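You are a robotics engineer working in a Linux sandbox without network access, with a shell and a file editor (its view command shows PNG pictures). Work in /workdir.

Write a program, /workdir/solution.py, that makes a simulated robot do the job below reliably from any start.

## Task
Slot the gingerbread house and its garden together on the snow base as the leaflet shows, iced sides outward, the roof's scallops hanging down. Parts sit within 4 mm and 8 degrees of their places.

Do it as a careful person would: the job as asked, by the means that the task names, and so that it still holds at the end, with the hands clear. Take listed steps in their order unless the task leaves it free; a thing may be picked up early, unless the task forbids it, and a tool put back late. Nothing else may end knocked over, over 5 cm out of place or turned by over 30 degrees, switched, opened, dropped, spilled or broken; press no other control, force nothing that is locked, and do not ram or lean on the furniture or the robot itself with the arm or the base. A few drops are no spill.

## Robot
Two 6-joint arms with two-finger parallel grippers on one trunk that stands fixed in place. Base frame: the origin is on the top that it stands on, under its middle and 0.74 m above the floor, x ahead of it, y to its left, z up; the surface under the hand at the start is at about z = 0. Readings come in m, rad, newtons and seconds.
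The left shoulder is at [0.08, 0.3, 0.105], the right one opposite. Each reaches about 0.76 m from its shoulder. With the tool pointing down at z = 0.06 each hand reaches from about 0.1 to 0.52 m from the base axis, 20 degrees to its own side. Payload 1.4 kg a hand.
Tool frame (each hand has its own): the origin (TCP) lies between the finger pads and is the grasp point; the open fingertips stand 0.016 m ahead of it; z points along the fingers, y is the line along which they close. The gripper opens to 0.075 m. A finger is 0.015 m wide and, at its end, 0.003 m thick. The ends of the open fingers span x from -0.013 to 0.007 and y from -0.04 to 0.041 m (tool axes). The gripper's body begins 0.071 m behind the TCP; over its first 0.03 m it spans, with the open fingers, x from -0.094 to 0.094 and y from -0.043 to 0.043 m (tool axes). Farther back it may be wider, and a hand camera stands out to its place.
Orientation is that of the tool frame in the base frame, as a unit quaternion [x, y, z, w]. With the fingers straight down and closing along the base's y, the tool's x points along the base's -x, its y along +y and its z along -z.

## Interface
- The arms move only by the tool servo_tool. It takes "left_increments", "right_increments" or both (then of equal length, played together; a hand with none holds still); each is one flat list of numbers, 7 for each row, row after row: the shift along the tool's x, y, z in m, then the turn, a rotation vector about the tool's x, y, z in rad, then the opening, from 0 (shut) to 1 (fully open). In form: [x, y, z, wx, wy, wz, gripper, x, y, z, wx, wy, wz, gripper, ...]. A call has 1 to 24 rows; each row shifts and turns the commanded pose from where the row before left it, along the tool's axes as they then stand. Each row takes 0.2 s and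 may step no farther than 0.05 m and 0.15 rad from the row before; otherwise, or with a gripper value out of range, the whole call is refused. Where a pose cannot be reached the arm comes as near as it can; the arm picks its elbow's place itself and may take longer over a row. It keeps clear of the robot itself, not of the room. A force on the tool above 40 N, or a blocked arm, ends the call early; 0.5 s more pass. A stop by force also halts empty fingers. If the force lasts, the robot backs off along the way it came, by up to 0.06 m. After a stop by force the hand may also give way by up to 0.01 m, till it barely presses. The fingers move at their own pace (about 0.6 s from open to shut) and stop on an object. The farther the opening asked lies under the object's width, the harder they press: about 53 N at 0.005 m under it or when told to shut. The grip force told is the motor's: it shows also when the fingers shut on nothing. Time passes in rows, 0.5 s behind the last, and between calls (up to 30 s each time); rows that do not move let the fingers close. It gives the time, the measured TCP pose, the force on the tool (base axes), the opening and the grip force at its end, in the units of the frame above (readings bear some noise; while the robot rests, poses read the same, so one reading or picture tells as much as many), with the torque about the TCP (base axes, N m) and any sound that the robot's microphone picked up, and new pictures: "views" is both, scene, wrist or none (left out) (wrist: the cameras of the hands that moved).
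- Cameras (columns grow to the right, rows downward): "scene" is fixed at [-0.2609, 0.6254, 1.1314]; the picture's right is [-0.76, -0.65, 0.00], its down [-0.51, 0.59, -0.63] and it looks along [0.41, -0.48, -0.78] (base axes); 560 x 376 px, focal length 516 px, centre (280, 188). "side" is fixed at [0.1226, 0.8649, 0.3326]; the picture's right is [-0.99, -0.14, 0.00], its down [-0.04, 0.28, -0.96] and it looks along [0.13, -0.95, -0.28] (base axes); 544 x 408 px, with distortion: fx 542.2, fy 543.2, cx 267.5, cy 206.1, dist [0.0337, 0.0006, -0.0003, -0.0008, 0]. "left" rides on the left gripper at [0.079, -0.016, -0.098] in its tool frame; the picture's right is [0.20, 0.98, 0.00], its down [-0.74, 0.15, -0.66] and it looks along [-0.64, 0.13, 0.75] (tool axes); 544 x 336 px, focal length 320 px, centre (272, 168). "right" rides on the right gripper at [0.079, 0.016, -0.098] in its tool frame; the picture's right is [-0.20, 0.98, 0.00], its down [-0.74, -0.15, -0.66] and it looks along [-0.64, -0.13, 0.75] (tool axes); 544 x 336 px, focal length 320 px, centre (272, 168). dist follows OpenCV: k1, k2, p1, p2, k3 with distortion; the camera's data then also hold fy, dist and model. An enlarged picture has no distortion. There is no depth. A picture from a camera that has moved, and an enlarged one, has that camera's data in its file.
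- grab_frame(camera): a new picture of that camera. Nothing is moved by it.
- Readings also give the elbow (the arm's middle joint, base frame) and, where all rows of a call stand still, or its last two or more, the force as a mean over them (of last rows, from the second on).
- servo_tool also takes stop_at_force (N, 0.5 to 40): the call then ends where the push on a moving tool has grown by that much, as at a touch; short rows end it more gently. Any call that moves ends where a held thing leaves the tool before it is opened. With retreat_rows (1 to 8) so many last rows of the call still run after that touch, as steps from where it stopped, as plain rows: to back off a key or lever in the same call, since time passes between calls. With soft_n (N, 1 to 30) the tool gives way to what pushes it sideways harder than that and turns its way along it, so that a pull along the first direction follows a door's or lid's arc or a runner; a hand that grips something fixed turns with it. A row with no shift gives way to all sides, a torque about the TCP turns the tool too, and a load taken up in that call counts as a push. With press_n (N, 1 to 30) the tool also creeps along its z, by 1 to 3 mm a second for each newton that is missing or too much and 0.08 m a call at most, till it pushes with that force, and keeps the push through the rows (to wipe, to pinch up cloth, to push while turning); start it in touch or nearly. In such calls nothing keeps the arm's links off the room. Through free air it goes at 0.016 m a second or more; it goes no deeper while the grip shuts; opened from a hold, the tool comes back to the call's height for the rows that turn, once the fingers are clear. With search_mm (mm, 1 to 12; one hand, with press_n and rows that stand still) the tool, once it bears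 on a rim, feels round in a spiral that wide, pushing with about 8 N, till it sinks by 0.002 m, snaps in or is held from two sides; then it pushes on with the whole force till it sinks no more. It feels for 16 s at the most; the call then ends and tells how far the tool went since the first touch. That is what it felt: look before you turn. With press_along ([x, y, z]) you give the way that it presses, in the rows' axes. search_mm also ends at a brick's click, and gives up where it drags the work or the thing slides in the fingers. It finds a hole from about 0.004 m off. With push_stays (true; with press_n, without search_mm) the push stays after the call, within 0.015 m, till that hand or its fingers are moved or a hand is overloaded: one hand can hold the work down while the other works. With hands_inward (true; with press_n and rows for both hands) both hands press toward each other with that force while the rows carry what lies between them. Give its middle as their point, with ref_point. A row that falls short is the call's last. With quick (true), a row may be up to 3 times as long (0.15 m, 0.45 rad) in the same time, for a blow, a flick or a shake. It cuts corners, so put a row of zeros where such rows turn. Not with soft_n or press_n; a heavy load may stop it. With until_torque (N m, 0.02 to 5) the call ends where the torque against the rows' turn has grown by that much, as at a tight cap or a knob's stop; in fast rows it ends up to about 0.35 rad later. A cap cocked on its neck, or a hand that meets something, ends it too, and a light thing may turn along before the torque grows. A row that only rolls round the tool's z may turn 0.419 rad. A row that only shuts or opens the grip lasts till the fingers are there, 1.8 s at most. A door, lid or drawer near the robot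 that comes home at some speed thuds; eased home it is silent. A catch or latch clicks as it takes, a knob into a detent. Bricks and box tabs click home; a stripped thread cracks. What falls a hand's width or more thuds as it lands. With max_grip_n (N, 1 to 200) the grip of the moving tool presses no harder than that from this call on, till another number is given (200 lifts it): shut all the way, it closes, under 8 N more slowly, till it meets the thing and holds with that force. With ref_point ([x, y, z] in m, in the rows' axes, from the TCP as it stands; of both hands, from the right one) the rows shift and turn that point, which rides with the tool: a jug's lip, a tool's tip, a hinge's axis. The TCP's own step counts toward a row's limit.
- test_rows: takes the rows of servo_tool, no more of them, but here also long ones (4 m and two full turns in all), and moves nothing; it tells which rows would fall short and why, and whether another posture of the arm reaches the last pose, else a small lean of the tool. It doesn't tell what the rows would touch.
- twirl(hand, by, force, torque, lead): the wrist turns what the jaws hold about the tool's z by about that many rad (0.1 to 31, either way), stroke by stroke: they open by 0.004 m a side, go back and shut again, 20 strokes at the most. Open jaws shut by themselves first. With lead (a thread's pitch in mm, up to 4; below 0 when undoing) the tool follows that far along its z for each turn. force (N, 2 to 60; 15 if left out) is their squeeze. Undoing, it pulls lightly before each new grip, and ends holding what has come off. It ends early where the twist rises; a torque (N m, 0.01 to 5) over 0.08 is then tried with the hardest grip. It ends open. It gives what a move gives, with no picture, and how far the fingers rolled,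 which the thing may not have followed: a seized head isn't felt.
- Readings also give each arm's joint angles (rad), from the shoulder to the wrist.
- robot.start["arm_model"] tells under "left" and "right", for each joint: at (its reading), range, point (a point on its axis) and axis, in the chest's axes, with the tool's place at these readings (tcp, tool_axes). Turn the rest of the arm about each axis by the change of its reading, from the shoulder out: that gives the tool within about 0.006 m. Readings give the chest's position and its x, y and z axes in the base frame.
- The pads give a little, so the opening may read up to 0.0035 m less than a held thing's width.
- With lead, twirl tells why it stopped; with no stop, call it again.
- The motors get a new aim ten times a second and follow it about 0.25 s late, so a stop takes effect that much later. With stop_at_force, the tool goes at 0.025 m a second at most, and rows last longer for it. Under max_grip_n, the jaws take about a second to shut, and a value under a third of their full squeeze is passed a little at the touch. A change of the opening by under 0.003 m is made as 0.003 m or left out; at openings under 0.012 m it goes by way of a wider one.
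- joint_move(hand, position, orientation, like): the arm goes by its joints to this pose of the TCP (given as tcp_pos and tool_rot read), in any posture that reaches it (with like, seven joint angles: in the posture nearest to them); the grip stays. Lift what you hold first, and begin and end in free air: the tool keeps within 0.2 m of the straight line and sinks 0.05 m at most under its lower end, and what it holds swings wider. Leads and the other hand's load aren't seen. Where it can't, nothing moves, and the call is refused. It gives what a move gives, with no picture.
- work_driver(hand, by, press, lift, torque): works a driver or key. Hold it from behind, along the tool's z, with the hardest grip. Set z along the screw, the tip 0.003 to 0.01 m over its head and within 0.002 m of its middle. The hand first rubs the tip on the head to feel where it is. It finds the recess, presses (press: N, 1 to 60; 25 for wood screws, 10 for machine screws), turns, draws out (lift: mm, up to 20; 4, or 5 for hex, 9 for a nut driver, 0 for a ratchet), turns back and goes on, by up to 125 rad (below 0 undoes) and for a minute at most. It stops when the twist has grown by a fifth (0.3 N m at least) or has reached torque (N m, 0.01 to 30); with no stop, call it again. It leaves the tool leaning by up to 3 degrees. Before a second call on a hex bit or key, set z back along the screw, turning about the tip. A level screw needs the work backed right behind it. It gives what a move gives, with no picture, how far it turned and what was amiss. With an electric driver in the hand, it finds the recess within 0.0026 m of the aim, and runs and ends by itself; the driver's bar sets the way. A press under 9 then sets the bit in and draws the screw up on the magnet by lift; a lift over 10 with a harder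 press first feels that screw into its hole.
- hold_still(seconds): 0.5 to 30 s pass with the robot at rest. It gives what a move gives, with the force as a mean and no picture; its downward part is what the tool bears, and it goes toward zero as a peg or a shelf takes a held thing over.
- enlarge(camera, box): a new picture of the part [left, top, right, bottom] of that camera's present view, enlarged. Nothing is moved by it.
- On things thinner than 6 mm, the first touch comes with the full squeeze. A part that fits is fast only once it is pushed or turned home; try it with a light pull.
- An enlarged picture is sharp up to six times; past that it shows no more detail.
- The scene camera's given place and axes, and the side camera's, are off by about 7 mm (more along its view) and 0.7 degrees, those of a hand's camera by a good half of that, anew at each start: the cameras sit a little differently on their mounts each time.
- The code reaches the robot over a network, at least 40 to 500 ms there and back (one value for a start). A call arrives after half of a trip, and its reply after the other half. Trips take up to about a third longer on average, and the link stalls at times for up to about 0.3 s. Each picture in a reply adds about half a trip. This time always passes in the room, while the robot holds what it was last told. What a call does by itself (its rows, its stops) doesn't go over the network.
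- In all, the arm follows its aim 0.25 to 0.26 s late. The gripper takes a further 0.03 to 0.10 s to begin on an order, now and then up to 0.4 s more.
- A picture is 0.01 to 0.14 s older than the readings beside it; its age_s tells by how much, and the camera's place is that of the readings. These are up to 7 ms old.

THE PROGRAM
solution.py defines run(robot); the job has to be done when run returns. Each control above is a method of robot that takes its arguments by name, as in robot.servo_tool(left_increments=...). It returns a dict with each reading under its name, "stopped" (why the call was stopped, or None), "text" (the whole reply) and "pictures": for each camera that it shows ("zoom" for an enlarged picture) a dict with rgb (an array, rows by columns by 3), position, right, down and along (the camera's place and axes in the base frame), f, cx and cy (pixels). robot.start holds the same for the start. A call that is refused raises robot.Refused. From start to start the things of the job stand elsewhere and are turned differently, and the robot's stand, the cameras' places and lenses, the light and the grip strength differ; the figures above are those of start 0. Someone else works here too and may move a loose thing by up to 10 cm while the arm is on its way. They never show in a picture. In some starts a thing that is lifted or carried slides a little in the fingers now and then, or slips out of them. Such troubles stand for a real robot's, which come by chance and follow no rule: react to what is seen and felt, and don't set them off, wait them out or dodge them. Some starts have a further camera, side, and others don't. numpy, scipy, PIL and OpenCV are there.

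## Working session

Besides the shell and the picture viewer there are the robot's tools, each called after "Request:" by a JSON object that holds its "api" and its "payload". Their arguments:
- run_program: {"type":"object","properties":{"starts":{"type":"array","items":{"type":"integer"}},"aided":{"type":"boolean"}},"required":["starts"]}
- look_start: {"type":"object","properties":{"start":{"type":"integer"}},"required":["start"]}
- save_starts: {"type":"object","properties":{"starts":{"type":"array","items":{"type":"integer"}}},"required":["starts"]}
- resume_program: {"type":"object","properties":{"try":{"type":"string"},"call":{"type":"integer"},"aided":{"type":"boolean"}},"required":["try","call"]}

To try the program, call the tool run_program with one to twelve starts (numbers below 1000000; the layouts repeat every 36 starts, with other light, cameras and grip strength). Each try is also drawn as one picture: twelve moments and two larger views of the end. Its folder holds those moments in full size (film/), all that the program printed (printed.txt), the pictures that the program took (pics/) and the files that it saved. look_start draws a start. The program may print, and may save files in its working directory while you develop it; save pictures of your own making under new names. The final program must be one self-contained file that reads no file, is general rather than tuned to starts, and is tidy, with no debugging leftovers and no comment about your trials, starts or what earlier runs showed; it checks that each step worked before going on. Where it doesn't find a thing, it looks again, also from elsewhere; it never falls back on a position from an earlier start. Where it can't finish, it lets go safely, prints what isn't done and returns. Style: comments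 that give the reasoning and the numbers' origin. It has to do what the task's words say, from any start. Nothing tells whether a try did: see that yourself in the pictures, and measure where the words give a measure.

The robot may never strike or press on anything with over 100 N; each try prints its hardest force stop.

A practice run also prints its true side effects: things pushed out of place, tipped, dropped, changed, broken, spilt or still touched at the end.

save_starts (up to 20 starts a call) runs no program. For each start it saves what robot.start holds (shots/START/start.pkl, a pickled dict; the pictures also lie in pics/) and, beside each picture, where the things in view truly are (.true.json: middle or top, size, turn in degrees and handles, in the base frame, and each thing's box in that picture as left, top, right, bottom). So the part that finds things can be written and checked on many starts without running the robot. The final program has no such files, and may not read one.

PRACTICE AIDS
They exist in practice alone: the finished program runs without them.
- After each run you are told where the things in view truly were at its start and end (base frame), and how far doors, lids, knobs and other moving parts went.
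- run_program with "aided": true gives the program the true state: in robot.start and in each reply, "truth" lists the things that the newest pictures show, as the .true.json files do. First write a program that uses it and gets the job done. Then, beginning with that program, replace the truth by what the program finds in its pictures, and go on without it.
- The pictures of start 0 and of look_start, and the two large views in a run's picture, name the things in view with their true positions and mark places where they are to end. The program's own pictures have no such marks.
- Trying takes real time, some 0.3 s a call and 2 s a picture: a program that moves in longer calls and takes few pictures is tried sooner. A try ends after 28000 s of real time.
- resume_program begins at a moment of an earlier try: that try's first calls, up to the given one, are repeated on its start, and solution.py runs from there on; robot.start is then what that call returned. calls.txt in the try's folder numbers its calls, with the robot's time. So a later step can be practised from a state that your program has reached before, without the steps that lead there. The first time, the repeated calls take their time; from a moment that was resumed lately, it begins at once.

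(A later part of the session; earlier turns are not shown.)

```bash
cd /workdir; cat dev/kin.py dev/dbg.py dev/off.py dev/x.py dev/lg.sh dev/sh.py; cat /tmp/t2.py
```

```text
import cv2
import numpy as np
from scipy.spatial.transform import Rotation as Rot
#--
# ---------------------------------------------------------------------------------------------------------------
# Poses (4 x 4 matrices, also in stacks) and the arm's kinematics. The link lengths are those of arm_model.
# ---------------------------------------------------------------------------------------------------------------
SIDE = {'left': 1, 'right': -1}
DOWN = np.diag([-1.0, 1.0, -1.0, 1.0])  # the tool pointing down and closing along y
LOW = np.array([-2.583, -1.536, 0.035, -1.536, 0.035, -2.059])
HIGH = np.array([3.019, 2.059, 3.054, 1.536, 3.107, 2.059])
UPPER_ARM, FOREARM, WRIST, HAND = 0.264, np.array([0.245, 0, 0.06]), 0.074, np.array([-0.044, 0, -0.1663])


def shift(x, y=None, z=None):
    p = np.asarray(x if y is None else (x, y, z), float)
    T = np.tile(np.eye(4), p.shape[:-1] + (1, 1))
    T[..., :3, 3] = p
    return T


def turn(axis, angle):
    """A turn about x (0), y (1) or z (2)."""
    T = np.tile(np.eye(4), np.shape(angle) + (1, 1))
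    i, j = (axis + 1) % 3, (axis + 2) % 3
    T[..., i, i] = T[..., j, j] = np.cos(angle)
    T[..., j, i] = np.sin(angle)
    T[..., i, j] = -T[..., j, i]
    return T


def pose(R, p=(0, 0, 0)):
    T = shift(p)
    T[:3, :3] = R
    return T


def inv(T):
    out = np.array(T)
    out[..., :3, :3] = np.swapaxes(T[..., :3, :3], -1, -2)
    out[..., :3, 3:] = -out[..., :3, :3] @ T[..., :3, 3:]
    return out


def move(T, points):
    moved = np.asarray(points, float) @ np.swapaxes(T[..., :3, :3], -1, -2)
    return moved + (T[..., :3, 3] if np.ndim(points) == 1 else T[..., None, :3, 3])


def screw(v):
    """The pose for a shift v[:3] and a rotation vector v[3:]."""
    return pose(cv2.Rodrigues(np.array(v[3:], float))[0], v[:3])


def twist(T):
    return np.concatenate([T[:3, 3], Rot.from_matrix(T[:3, :3]).as_rotvec()])


def adjoint(T):
    R = T[:3, :3]
    return np.block([[R, np.cross(T[:3, 3], R.T).T], [np.zeros((3, 3)), R]])


def about(point, T):
    """The turn T, made about a point."""
    return shift(point) @ T @ shift(-np.asarray(point))


def between(A, B, count):
    """Poses after A up to B, on a straight line and turning evenly."""
    step = twist(inv(A) @ B)
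    return np.array([A @ screw(step * k / count) for k in range(1, count + 1)])


def links(hand, q):
    """The frames of the six joints and of the tool, in the robot's frame."""
    s, q = SIDE[hand], np.moveaxis(np.asarray(q, float), -1, 0)
    frames = [shift(0.06, 0.3 * s, 0.105) @ turn(2, -s * q[0])]
    for step in (shift(0.02, 0, 0) @ turn(1, q[1]), shift(0, 0, UPPER_ARM) @ turn(1, q[2] - np.pi / 2),
                 shift(FOREARM) @ turn(1, q[3] - np.pi / 2), shift(0, 0, -WRIST) @ turn(0, s * (q[4] - np.pi / 2)),
                 turn(2, s * q[5]), shift(HAND) @ DOWN):
        frames.append(frames[-1] @ step)
    return np.stack(frames, -3)


def joint_axes(hand, frames):
    s = SIDE[hand]
    return frames[range(6), :3, (2, 1, 1, 1, 0, 2)] * np.array([-s, 1, 1, 1, s, s])[:, None]


def inverse_kinematics(hand, T):
    """Joint angles for tool poses in the robot's frame, with the elbow up; nan where the arm is too short."""
    s, R = SIDE[hand], (T @ DOWN)[..., :3, :3]
    wrist = T[..., :3, 3] - R @ HAND - (0.06, 0.3 * s, 0.105)
    azimuth = np.arctan2(wrist[..., 1], wrist[..., 0])
    M = turn(2, -azimuth)[..., :3, :3] @ R
    pitch, roll = np.arctan2(M[..., 0, 2], M[..., 2, 2]), np.arctan2(M[..., 1, 0], M[..., 1, 1])
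    out = np.hypot(wrist[..., 0], wrist[..., 1]) - 0.02 + WRIST * np.sin(pitch)
    up = wrist[..., 2] + WRIST * np.cos(pitch)
    reach = np.hypot(out, up)
    cosine = (reach ** 2 + UPPER_ARM ** 2 - FOREARM @ FOREARM) / (2 * reach * UPPER_ARM)
    q2 = np.arctan2(out, up) - np.arccos(np.where(np.abs(cosine) <= 1, cosine, np.nan))
    q3 = np.arctan2(FOREARM[2], FOREARM[0]) + np.pi / 2 - q2 - np.arctan2(up - UPPER_ARM * np.cos(q2), out - UPPER_ARM * np.sin(q2))
    return np.stack([-s * azimuth, q2, q3, pitch + np.pi - q2 - q3,
                     np.pi / 2 - s * np.arcsin(np.clip(M[..., 1, 2], -1, 1)), s * roll], -1)


def slack(q):
    """How far the joints are from their nearest stop. A nearly straight elbow counts as one, as it is weak."""
    room = np.minimum((np.minimum(q - LOW, HIGH - q)).min(-1), q[..., 2] - 0.55)
    return np.nan_to_num(room, nan=-1.0)
from job import *
#--
import pickle,time,os,sys,traceback,copy
np.set_printoptions(precision=1,suppress=True,linewidth=220)
LOG=[];NF=[0];T0=time.time()
def say(*a):
    with open('log.txt','a') as f: print('[%d %.0f]'%(CALLS[0],time.time()-T0),*a,file=f)
CALLS=[0]
class Rec:
    def __init__(s,robot): s.r=robot;s.start=robot.start;s.Refused=robot.Refused;s.last=None
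    def __getattr__(s,n):
        if n.startswith('__'): raise AttributeError(n)
        def f(**k):
            CALLS[0]+=1
            r=getattr(s.r,n)(**k);s.last=r
            LOG.append((CALLS[0],n,k,{a:b for a,b in r.items() if a!='pictures'}))
            if r.get('stopped') or 'sound' in r['text'] or 'heard' in r['text']: say('REPLY',r.get('stopped'),[l for l in r['text'].splitlines() if 'sound' in l or 'heard' in l])
            return r
        return f
def overlay(fit,k=0,scale=1.5):
    p=fit.probes[k];v=p.view
    im=cv2.resize(np.ascontiguousarray(v.rgb[:,:,::-1]),None,fx=scale,fy=scale,interpolation=cv2.INTER_CUBIC)
    if len(p.px):
        at=p.linearise([])[0];found,score=p.peaks(at,1.0)
        good=(score>0.65)&(np.abs(found-at)<1.2)
        for q,g in zip(p.px+p.normal*at[:,None],good):
            cv2.circle(im,tuple(np.rint(((q+0.5)*scale-0.5)*16).astype(int)),14,(0,255,0) if g else (255,0,255),-1,cv2.LINE_AA,4)
    return im
def dump(obj,name):
    class P(pickle.Pickler):
        def persistent_id(s,o):
            if isinstance(o,Rec) or type(o).__name__=='FakeRobot': return 'robot'
            for k,v in NAMED.items():
                if o is v: return k
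        def reducer_override(s,o):
            if type(o) is View: return (_mkview,({k:v for k,v in o.__dict__.items() if k not in('log','mount')},),{'mount':o.mount})
            return NotImplemented
    with open(name,'wb') as f: P(f).dump(obj)
def _mkview(d):
    v=View.__new__(View);v.__dict__.update(d);v.log=np.log(v.rgb.astype(np.float32)+12);return v
NAMED={**{'S_'+k:v for k,v in SHAPES.items()},'POLE':POLE,'ROOM':ROOM,**{'L%d'%k:v for k,v in LINK_SHAPES.items()},**{'c_'+c.__name__:c for c in(Thing,View,Tie,Shape,Arm,Cell,Grasps,Balls,Builder,Place,Leg)},'mk':_mkview}
def load(name,robot):
    class U(pickle.Unpickler):
        def persistent_load(s,k): return robot if k=='robot' else NAMED[k]
    with open(name,'rb') as f: o=U(f).load()
    for c in o:
        if isinstance(c,Cell): c.arms['left'].partner,c.arms['right'].partner=c.arms['right'],c.arms['left']
    return o
_fit=Cell.fit
def fit_(self,views,*a,**k):
    NF[0]+=1;dump((self,views,a,k),'f%03d.pkl'%NF[0])
    self.scenery();before={arm.hand:arm.tool() for arm in self.arms.values()};seats={h:getattr(x,'seat',None) for h,x in self.arms.items()}
    t=time.time();f=_fit(self,views,*a,**k)
    s='fit %d %.1fs'%(NF[0],time.time()-t)
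    for v in views: s+=' | %s f%.0f %d %.2f d%s'%(v.mount.name,v.f,*f.support(view=v),twist(inv(before[v.mount.name])@v.mount.T)*1e3 if v.mount.name in before else '')
    for th in f.free:
        if th.name in SHAPES: s+='\n      %s %d %.2f at %s sd %s'%(th.name,*f.support(th),show(th.T),np.sqrt(np.diag(f.spread(th)))*1e3)
    for h,x in self.arms.items():
        if x.held: s+=' seat d%s'%(twist(x.seat@inv(seats[h]))*1e3)
    say(s)
    ims=[overlay(f,i) for i in range(len(views))];H=max(i.shape[0] for i in ims)
    cv2.imwrite('f%03d.jpg'%NF[0],np.hstack([np.pad(i,((0,H-i.shape[0]),(0,0),(0,0))) for i in ims]))
    return f
def show(T): return '%s %s'%(T[:3,3]*1e3,Rot.from_matrix(T[:3,:3]).as_euler('xyz',degrees=True))
def install(): Cell.fit=fit_
def checkpoint(obj,tag):
    dump((CALLS[0],obj),'c_%s.pkl'%tag);say('CHECKPOINT',tag,'call',CALLS[0])
def resume(path,robot):
    n,obj=load(path,robot);CALLS[0]=n;return obj
def guarded(main):
    def run(robot):
        install()
        try: main(Rec(robot))
        except Exception: say(traceback.format_exc());print(traceback.format_exc()[-600:])
        pickle.dump(LOG,open('calls.pkl','wb'))
    return run

def trace(cls,*names):
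    for n in names:
        def wrap(f,n=n):
            def g(self,*a,**k):
                c=CALLS[0];r=f(self,*a,**k)
                arm=self if isinstance(self,Arm) else a[0] if a and isinstance(a[0],Arm) else a[0].arm if a and isinstance(a[0],Leg) else None
                t=''
                if arm is not None:
                    t=arm.hand+' tcp '+show(arm.tool())+' open %.1f F%.1f'%(arm.opening*1e3,arm.squeeze)
                    if arm.held and PLACE:
                        P=arm.tool()@arm.seat;G=PLACE[0].goal();tips=TIPS[PLACE[0].kind]
                        t=arm.hand+' tips %s rot %s F%.1f f%s'%(((move(P,tips)-move(G,tips))*1e3).tolist().__repr__() and np.array2string(((move(P,tips)-move(G,tips))*1e3).ravel()),np.degrees(twist(P@inv(G))[3:]),arm.squeeze,arm.force)
                say('  >',n,'(%d)'%(CALLS[0]-c),t,'' if r is None or isinstance(r,(dict,Fit)) else r)
                return r
            return g
        setattr(cls,n,wrap(getattr(cls,n)))
PLACE=[]
# offline helper: a fake robot from a saved start
from dbg import *
class FakeRobot: pass
def fake(s):
    r=FakeRobot();r.start=pickle.load(open(f'/workdir/shots/{s}/start.pkl','rb'))
    c=Builder(r);c.locate(r.start['pictures']);return c
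import dbg
from v import sheet
def refit(d,n):
    c,views,a,k=load(f'/workdir/runs/{d}/f{n:03d}.pkl',FakeRobot())
    return c,views,a,k
def wire(view,things,box,scale,only=None):
    """crop with thin model edges"""
    x0,y0,x1,y1=box
    im=cv2.resize(np.ascontiguousarray(view.rgb[y0:y1,x0:x1,::-1]),None,fx=scale,fy=scale,interpolation=cv2.INTER_CUBIC)
    pts,al,ow=Probes.edge_points(view,things,.35,[])
    px,z=view.project(pts);ok=(px>(x0,y0)).all(1)&(px<(x1,y1)).all(1)&(z>.02);px=px[ok];z=z[ok]
    dep=Caster(view,things).cast(px[:,None]+np.array([[.03,.02],[-.03,-.02],[.02,-.03],[-.02,.03]]))[1].max(1)
    for q in px[dep>z-.0012]: cv2.circle(im,tuple(np.rint(((q-(x0,y0)+.5)*scale-.5)*16).astype(int)),10,(0,255,0),-1,cv2.LINE_AA,4)
    return im
from dbg import *
#--
def main(robot):
    b=Builder(robot);b.wake();b.places=leaflet();b.survey()
    checkpoint((b,),'a')
    arm=b.arms['right']
    for x,y,f in ((0.3,-0.2,(0,0,1)),(0.3,-0.37,(0,0.3,1)),(0.45,-0.2,(0,0,1)),(0.45,-0.37,(-0.3,0.3,1)),(0.22,-0.25,(0.3,0,1))):
        ok=b.watch(arm,move(shift(x,y,0.03),[(-0.03,0,0),(0.03,0,0)]),np.array([f]),distance=(0.25,0.4));say('watch',ok)
        b.fit([b.picture('right')])
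run=guarded(main)
#!/bin/bash
# usage: lg.sh run  -> condensed log
grep -v "^      \|\] fit" /workdir/runs/$1*/log.txt | cut -c1-${2:-170}
import sys,cv2
from v import sheet
# usage: sh.py dir cols scale n1 n2 ...
d=sys.argv[1]
ims=[]
for n in sys.argv[4:]:
    im=cv2.imread(f'{d}/f{int(n):03d}.jpg' if n.isdigit() else f'{d}/{n}');cv2.putText(im,n,(4,20),0,.7,(0,255,255),2);ims.append(im)
sheet(ims,int(sys.argv[2]),'/tmp/a.png',float(sys.argv[3]))
import sys; sys.path.insert(0,'/workdir/dev')
from off import *
import glob,json,copy
TR={0:[(290,-421),(371,-233),(486,-354)],2:[(335,-372),(288,-248),(352,-187)],3:[(368,-223),(331,-292),(295,-381)],7:[(178,-190),(359,-208),(276,-183)],11:[(405,-424),(486,-404),(271,-270)],16:[(183,-174),(490,-404),(363,-297)]}
def ground(c,xy):
    z=np.zeros(len(xy))
    for t in c.kit:
        for loop,z0,z1,fr in t.shape.solids: z=np.where(outside(loop,xy)<0,np.maximum(z,z1),z)
    return z
for s in TR:
    gl=[];t=time.time()
    for n in range(8,18):
        c,views,a,k=refit(f'049_start{s}',n);c.fit(views)
        gl.append(Glance(views[0],c.scenery()))
    t1=time.time()
    xy=np.stack(np.meshgrid(np.arange(.12,.56,.005),np.arange(-.5,0,.005)),-1);sh=xy.shape[:2];xy=xy.reshape(-1,2)
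    P=shift(np.c_[xy,ground(c,xy)])
    ims=[]
    for kind in ('chimney','gumdrop'):
        sp=SHAPES[kind].spots(30)
        v=np.array([g.votes(sp,P) for g in gl]);e=v[:,0].sum(0)/(v[:,1].sum(0)+1)
        ims.append(np.clip(e.reshape(sh)*127+128,0,255).astype(np.uint8));out=[]
        for _ in range(3):
            i=e.argmax();r=np.random.default_rng(0);n=3000
            att=np.array([np.eye(4),shift(0,0,.01)@turn(1,np.pi/2)@shift(0,0,-SHAPES[kind].middle[2])]);A=r.integers(0,2,n);X=xy[i]+r.uniform(-.014,.014,(n,2));Y=r.uniform(-np.pi,np.pi,n)
            Q=shift(np.c_[X,ground(c,X)])@turn(2,Y)@att[A];vv=np.array([g.votes(SHAPES[kind].spots(80),Q) for g in gl]);ee=vv[:,0].sum(0)/(vv[:,1].sum(0)+1);j=ee.argmax()
            out.append('%s a%d %.0f: %.2f (%.2f) w%.1f'%((X[j]*1e3).round(),A[j],np.degrees(Y[j]),ee[j],ee[A!=A[j]].max(),vv[:,1,j].sum()));e[np.linalg.norm(xy-xy[i],axis=1)<.03]=-9;continue;out.append('%s %.2f w%.1f'%(xy[i]*1e3,e[i],v[:,1,i].sum()));e[np.linalg.norm(xy-xy[i],axis=1)<.03]=-9
        print(s,kind,TR[s][:1] if kind=='chimney' else TR[s][1:],out)
    print('   t %.1f %.1f'%(t1-t,time.time()-t1))
```

```bash
cd /workdir; cat dev/shape.py
```

```text
from kin import *
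#--
# Colours (sRGB, as seen in good light) by which the two sides of an edge are told apart.
COLOURS = dict(ginger=(165, 88, 45), icing=(240, 228, 215), snow=(245, 232, 220), rim=(165, 185, 200), dot=(135, 85, 75),
               wood=(215, 165, 105), mat=(130, 150, 175), table=(180, 160, 145), red=(170, 52, 50), cocoa=(105, 57, 39),
               green=(85, 140, 45), hollow=(90, 82, 74), finger=(62, 54, 52), paper=(225, 200, 185), unknown=(0, 0, 0))
MATERIALS = list(COLOURS)
LOG_COLOUR = np.log(np.array([COLOURS[m] for m in MATERIALS]) + 12.0)
UNKNOWN = MATERIALS.index('unknown')
SHARP, OUTLINE, INNER = range(3)  # an edge shows while either of its two faces is in sight, just one, or both


def rect(x0, x1, y0, y1):
    return np.array([(x0, y0), (x1, y0), (x1, y1), (x0, y1)], float)


def circle(x, y, r, n=12, a0=0.0, a1=None):
    a = a0 + np.arange(n) * 2 * np.pi / n if a1 is None else np.linspace(a0, a1, n)
    return np.c_[x + r * np.cos(a), y + r * np.sin(a)]


def mirrored(half):
    """An outline from its right half, which runs from the foot to the top."""
    half = np.array(half, float)
    return np.vstack([half, [(-x, y) for x, y in half[::-1] if x > 0]])


def area(loop):
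    return 0.5 * np.sum(loop[:, 0] * np.roll(loop[:, 1], -1) - loop[:, 1] * np.roll(loop[:, 0], -1))


def normals(loop):
    side = np.roll(loop, -1, 0) - loop
    return side[:, ::-1] * (1, -1) / np.linalg.norm(side, axis=1)[:, None]


def inset(loop, distance):
    after = normals(loop)
    before = np.roll(after, 1, 0)
    return loop - distance * (before + after) / (1 + (before * after).sum(1))[:, None]


def outside(loop, points):
    """The distance of points from an outline; below zero inside it."""
    side = np.roll(loop, -1, 0) - loop
    x, y = points[:, :1] - loop[:, 0], points[:, 1:] - loop[:, 1]
    share = np.clip((x * side[:, 0] + y * side[:, 1]) / (side ** 2).sum(1), 0, 1)
    crossings = ((y < 0) != (y < side[:, 1])) & ((x * side[:, 1] < y * side[:, 0]) == (side[:, 1] > 0))
    return np.hypot(x - share * side[:, 0], y - share * side[:, 1]).min(1) * (1 - 2 * (crossings.sum(1) % 2))


def trapezoids(loops):
    """Cuts an outline with holes into convex four-sided pieces, counter-clockwise."""
    a = np.vstack(loops)
    b = np.vstack([np.roll(loop, -1, 0) for loop in loops])
    levels = np.unique(np.round(a[:, 1], 6))
    spans = {}
    for y0, y1 in zip(levels, levels[1:]):
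        mid = (y0 + y1) / 2
        cut = np.nonzero((a[:, 1] < mid) != (b[:, 1] < mid))[0]
        cut = cut[np.argsort(a[cut, 0] + (mid - a[cut, 1]) / (b[cut, 1] - a[cut, 1]) * (b[cut, 0] - a[cut, 0]))]
        for pair in zip(cut[::2], cut[1::2]):
            runs = spans.setdefault(pair, [])
            if runs and runs[-1][1] == y0:
                runs[-1][1] = y1
            else:
                runs.append([y0, y1])

    def at(k, y):
        return a[k, 0] + (y - a[k, 1]) / (b[k, 1] - a[k, 1]) * (b[k, 0] - a[k, 0]), y
    return [np.array([at(i, y0), at(j, y0), at(j, y1), at(i, y1)]) for (i, j), runs in spans.items() for y0, y1 in runs]


class Shape:
    """Convex faces (for rays), edges (for fitting) and solids (for distances). Built in mm, kept in m."""

    def __init__(self):
        self.quads, self.materials, self.edges, self.sides, self.kinds, self.solids = [], [], [], [], [], []

    def face(self, corners, material):
        self.quads.append(np.array(corners, float) / 1000)
        self.materials.append(MATERIALS.index(material))

    def edge(self, a, b, n1, n2, kind=SHARP):
        """An edge between faces with the normals n1 and n2."""
        self.edges.append(np.array([a, b], float) / 1000)
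        self.sides.append([n1, n2])
        self.kinds.append(kind)

    def prism(self, loops, z0, z1, material, frame=np.eye(3), inside=None, edges=True, bevel=0.0):
        """The outline loops[0] less the holes loops[1:], from z0 to z1 along the frame's third axis."""
        loops = [np.array(loop, float) for loop in loops]
        loops = [loop if (area(loop) > 0) == (k == 0) else loop[::-1] for k, loop in enumerate(loops)]
        self.solids.append((loops[0] / 1000, z0 / 1000, z1 / 1000, frame))

        def lift(points, z):
            return np.c_[points, np.full(len(points), z)] @ frame.T
        for piece in trapezoids([inset(loop, bevel) for loop in loops]):
            self.face(lift(piece, z1), material)
            self.face(lift(piece[::-1], z0), material)
        for k, loop in enumerate(loops):
            out, up = lift(normals(loop), 0), frame[:, 2]
            low, high = lift(loop, z0 + bevel), lift(loop, z1 - bevel)
            bottom, top = lift(inset(loop, bevel), z0), lift(inset(loop, bevel), z1)
            for i in range(len(loop)):
                j = (i + 1) % len(loop)
                for a, b in ((bottom, low), (low, high), (high, top)) if bevel else ((low, high),):
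                    self.face([a[i], a[j], b[j], b[i]], inside if k and inside else material)
                if not edges:
                    continue
                self.edge(low[j], high[j], out[i], out[j], OUTLINE if out[i] @ out[j] > 0.8 else SHARP)
                for rim, cap, normal in ((low, bottom, -up), (high, top, up)):
                    self.edge((rim[i] + cap[i]) / 2, (rim[j] + cap[j]) / 2, normal, out[i], INNER if bevel else SHARP)
                    if bevel:
                        self.edge(rim[i], rim[j], out[i], (normal + out[i]) / 2 ** 0.5, OUTLINE)
                        self.edge(cap[i], cap[j], normal, (normal + out[i]) / 2 ** 0.5, OUTLINE)
        return self

    def box(self, x0, x1, y0, y1, z0, z1, material, edges=True):
        return self.prism([rect(x0, x1, y0, y1)], z0, z1, material, edges=edges)

    def loft(self, rings, material, crease=0.6):
        """A body through counter-clockwise rings that go up along z. Faces whose normals' product is over `crease` blend."""
        n = len(rings[0])
        outs = [np.tile((0.0, 0.0, -1.0), (n, 1))]
        for low, high in zip(rings, rings[1:]):
            out = np.cross(np.roll(low + high, -1, 0) - low - high, high - low)
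            outs.append(out / np.linalg.norm(out, axis=1)[:, None])
        outs.append(-outs[0])
        for k, ring in enumerate(rings):
            for i in range(n):
                j = (i + 1) % n
                if k or crease > -1:
                    self.edge(ring[i], ring[j], outs[k][i], outs[k + 1][i],
                              OUTLINE if outs[k][i] @ outs[k + 1][i] > crease else SHARP)
                if k:
                    self.face([rings[k - 1][i], rings[k - 1][j], ring[j], ring[i]], material)
                    self.edge(rings[k - 1][j], ring[j], outs[k][i], outs[k][j], OUTLINE)
        for ring in (rings[0][::-1], rings[-1]):
            for i in range(0, n, 2):
                self.face([ring.mean(0), ring[i], ring[i + 1], ring[(i + 2) % n]], material)
        return self

    def lathe(self, profile, material, n=16):
        """A round body about z from (radius, z) pairs that go upward."""
        self.solids.append((circle(0, 0, max(r for r, z in profile) / 1000, 12), 0, profile[-1][1] / 1000, np.eye(3)))
        return self.loft([np.c_[circle(0, 0, r, n), np.full(n, z)] for r, z in profile], material)

    def patch(self, loop, z, material, frame=np.eye(3)):
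        """A flat mark on a face."""
        corners = np.c_[loop, np.full(len(loop), z)] @ frame.T
        for piece in trapezoids([loop]):
            self.face(np.c_[piece, np.full(4, z)] @ frame.T, material)
        for a, b in zip(corners, np.roll(corners, -1, 0)):
            self.edge(a, b, frame[:, 2], frame[:, 2])
        return self

    def line(self, points, z, width, material, frame=np.eye(3), edges=True):
        """A piped or printed line on a face; it is fitted along its middle."""
        points = np.c_[points, np.full(len(points), z)] @ frame.T
            side = np.cross(frame[:, 2], b - a)
            side *= width / 2 / np.linalg.norm(side)
            self.face([a - side, b - side, b + side, a + side], material)
            if edges:
                self.edge(a, b, frame[:, 2], frame[:, 2])
        return self

    def done(self):
        self.quads, self.materials = np.array(self.quads), np.array(self.materials)
        self.edges, self.sides = np.reshape(self.edges, (-1, 2, 3)), np.reshape(self.sides, (-1, 2, 3))
        self.kinds = np.array(self.kinds, int)
        out = np.cross(self.quads[:, 2] - self.quads[:, 0], self.quads[:, 3] - self.quads[:, 1])
        self.normals = out / np.maximum(np.linalg.norm(out, axis=1), 1e-15)[:, None]
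        self.corners = np.unique(self.quads.reshape(-1, 3).round(5), axis=0)
        self.low, self.high = self.corners.min(0), self.corners.max(0)
        self.middle = (self.low + self.high) / 2
        return self

    def skin(self, spacing=0.007):
        """Points all over the surface, the corners among them."""
        grid = np.stack(np.meshgrid(*(np.linspace(a, b, int((b - a) / spacing) + 2) for a, b in zip(self.low, self.high))), -1)
        grid = grid.reshape(-1, 3)
        points = np.vstack([self.edges[:, 0], self.edges.mean(1), grid[self.distance(grid, 0.001) < 1e-5]])
        return points[np.unique(np.floor(points / spacing + 0.5), axis=0, return_index=True)[1]]

    def spots(self, count):
        """Points spread by chance over the outer faces, with their normals and materials."""
        random, q = np.random.default_rng(0), self.quads
        size = np.linalg.norm(np.cross(q[:, 2] - q[:, 0], q[:, 3] - q[:, 1]), axis=1)
        faces = random.choice(len(q), 2 * count, p=size / size.sum())
        u, v = random.uniform(0.1, 0.9, (2, len(faces), 1))
        points = (q[faces, 0] * u + q[faces, 1] * (1 - u)) * v + (q[faces, 3] * u + q[faces, 2] * (1 - u)) * (1 - v)
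        outer = (self.distance(points + 0.004 * self.normals[faces], 0.001) > 0).nonzero()[0][:count]
        return points[outer], self.normals[faces[outer]], self.materials[faces[outer]]

    def distance(self, points, within):
        """How far the points lie outside the solids; exact up to `within`, which may differ from point to point."""
        result = np.full(len(points), np.inf)
        for loop, z0, z1, frame in self.solids:
            p = points @ frame
            near = (np.maximum(np.r_[loop.min(0), z0] - p, p - np.r_[loop.max(0), z1]).max(1) < within).nonzero()[0]
            flat = np.maximum(outside(loop, p[near, :2]), 0)
            result[near] = np.minimum(result[near], np.hypot(flat, np.maximum(np.maximum(z0 - p[near, 2], p[near, 2] - z1), 0)))
        return result
```

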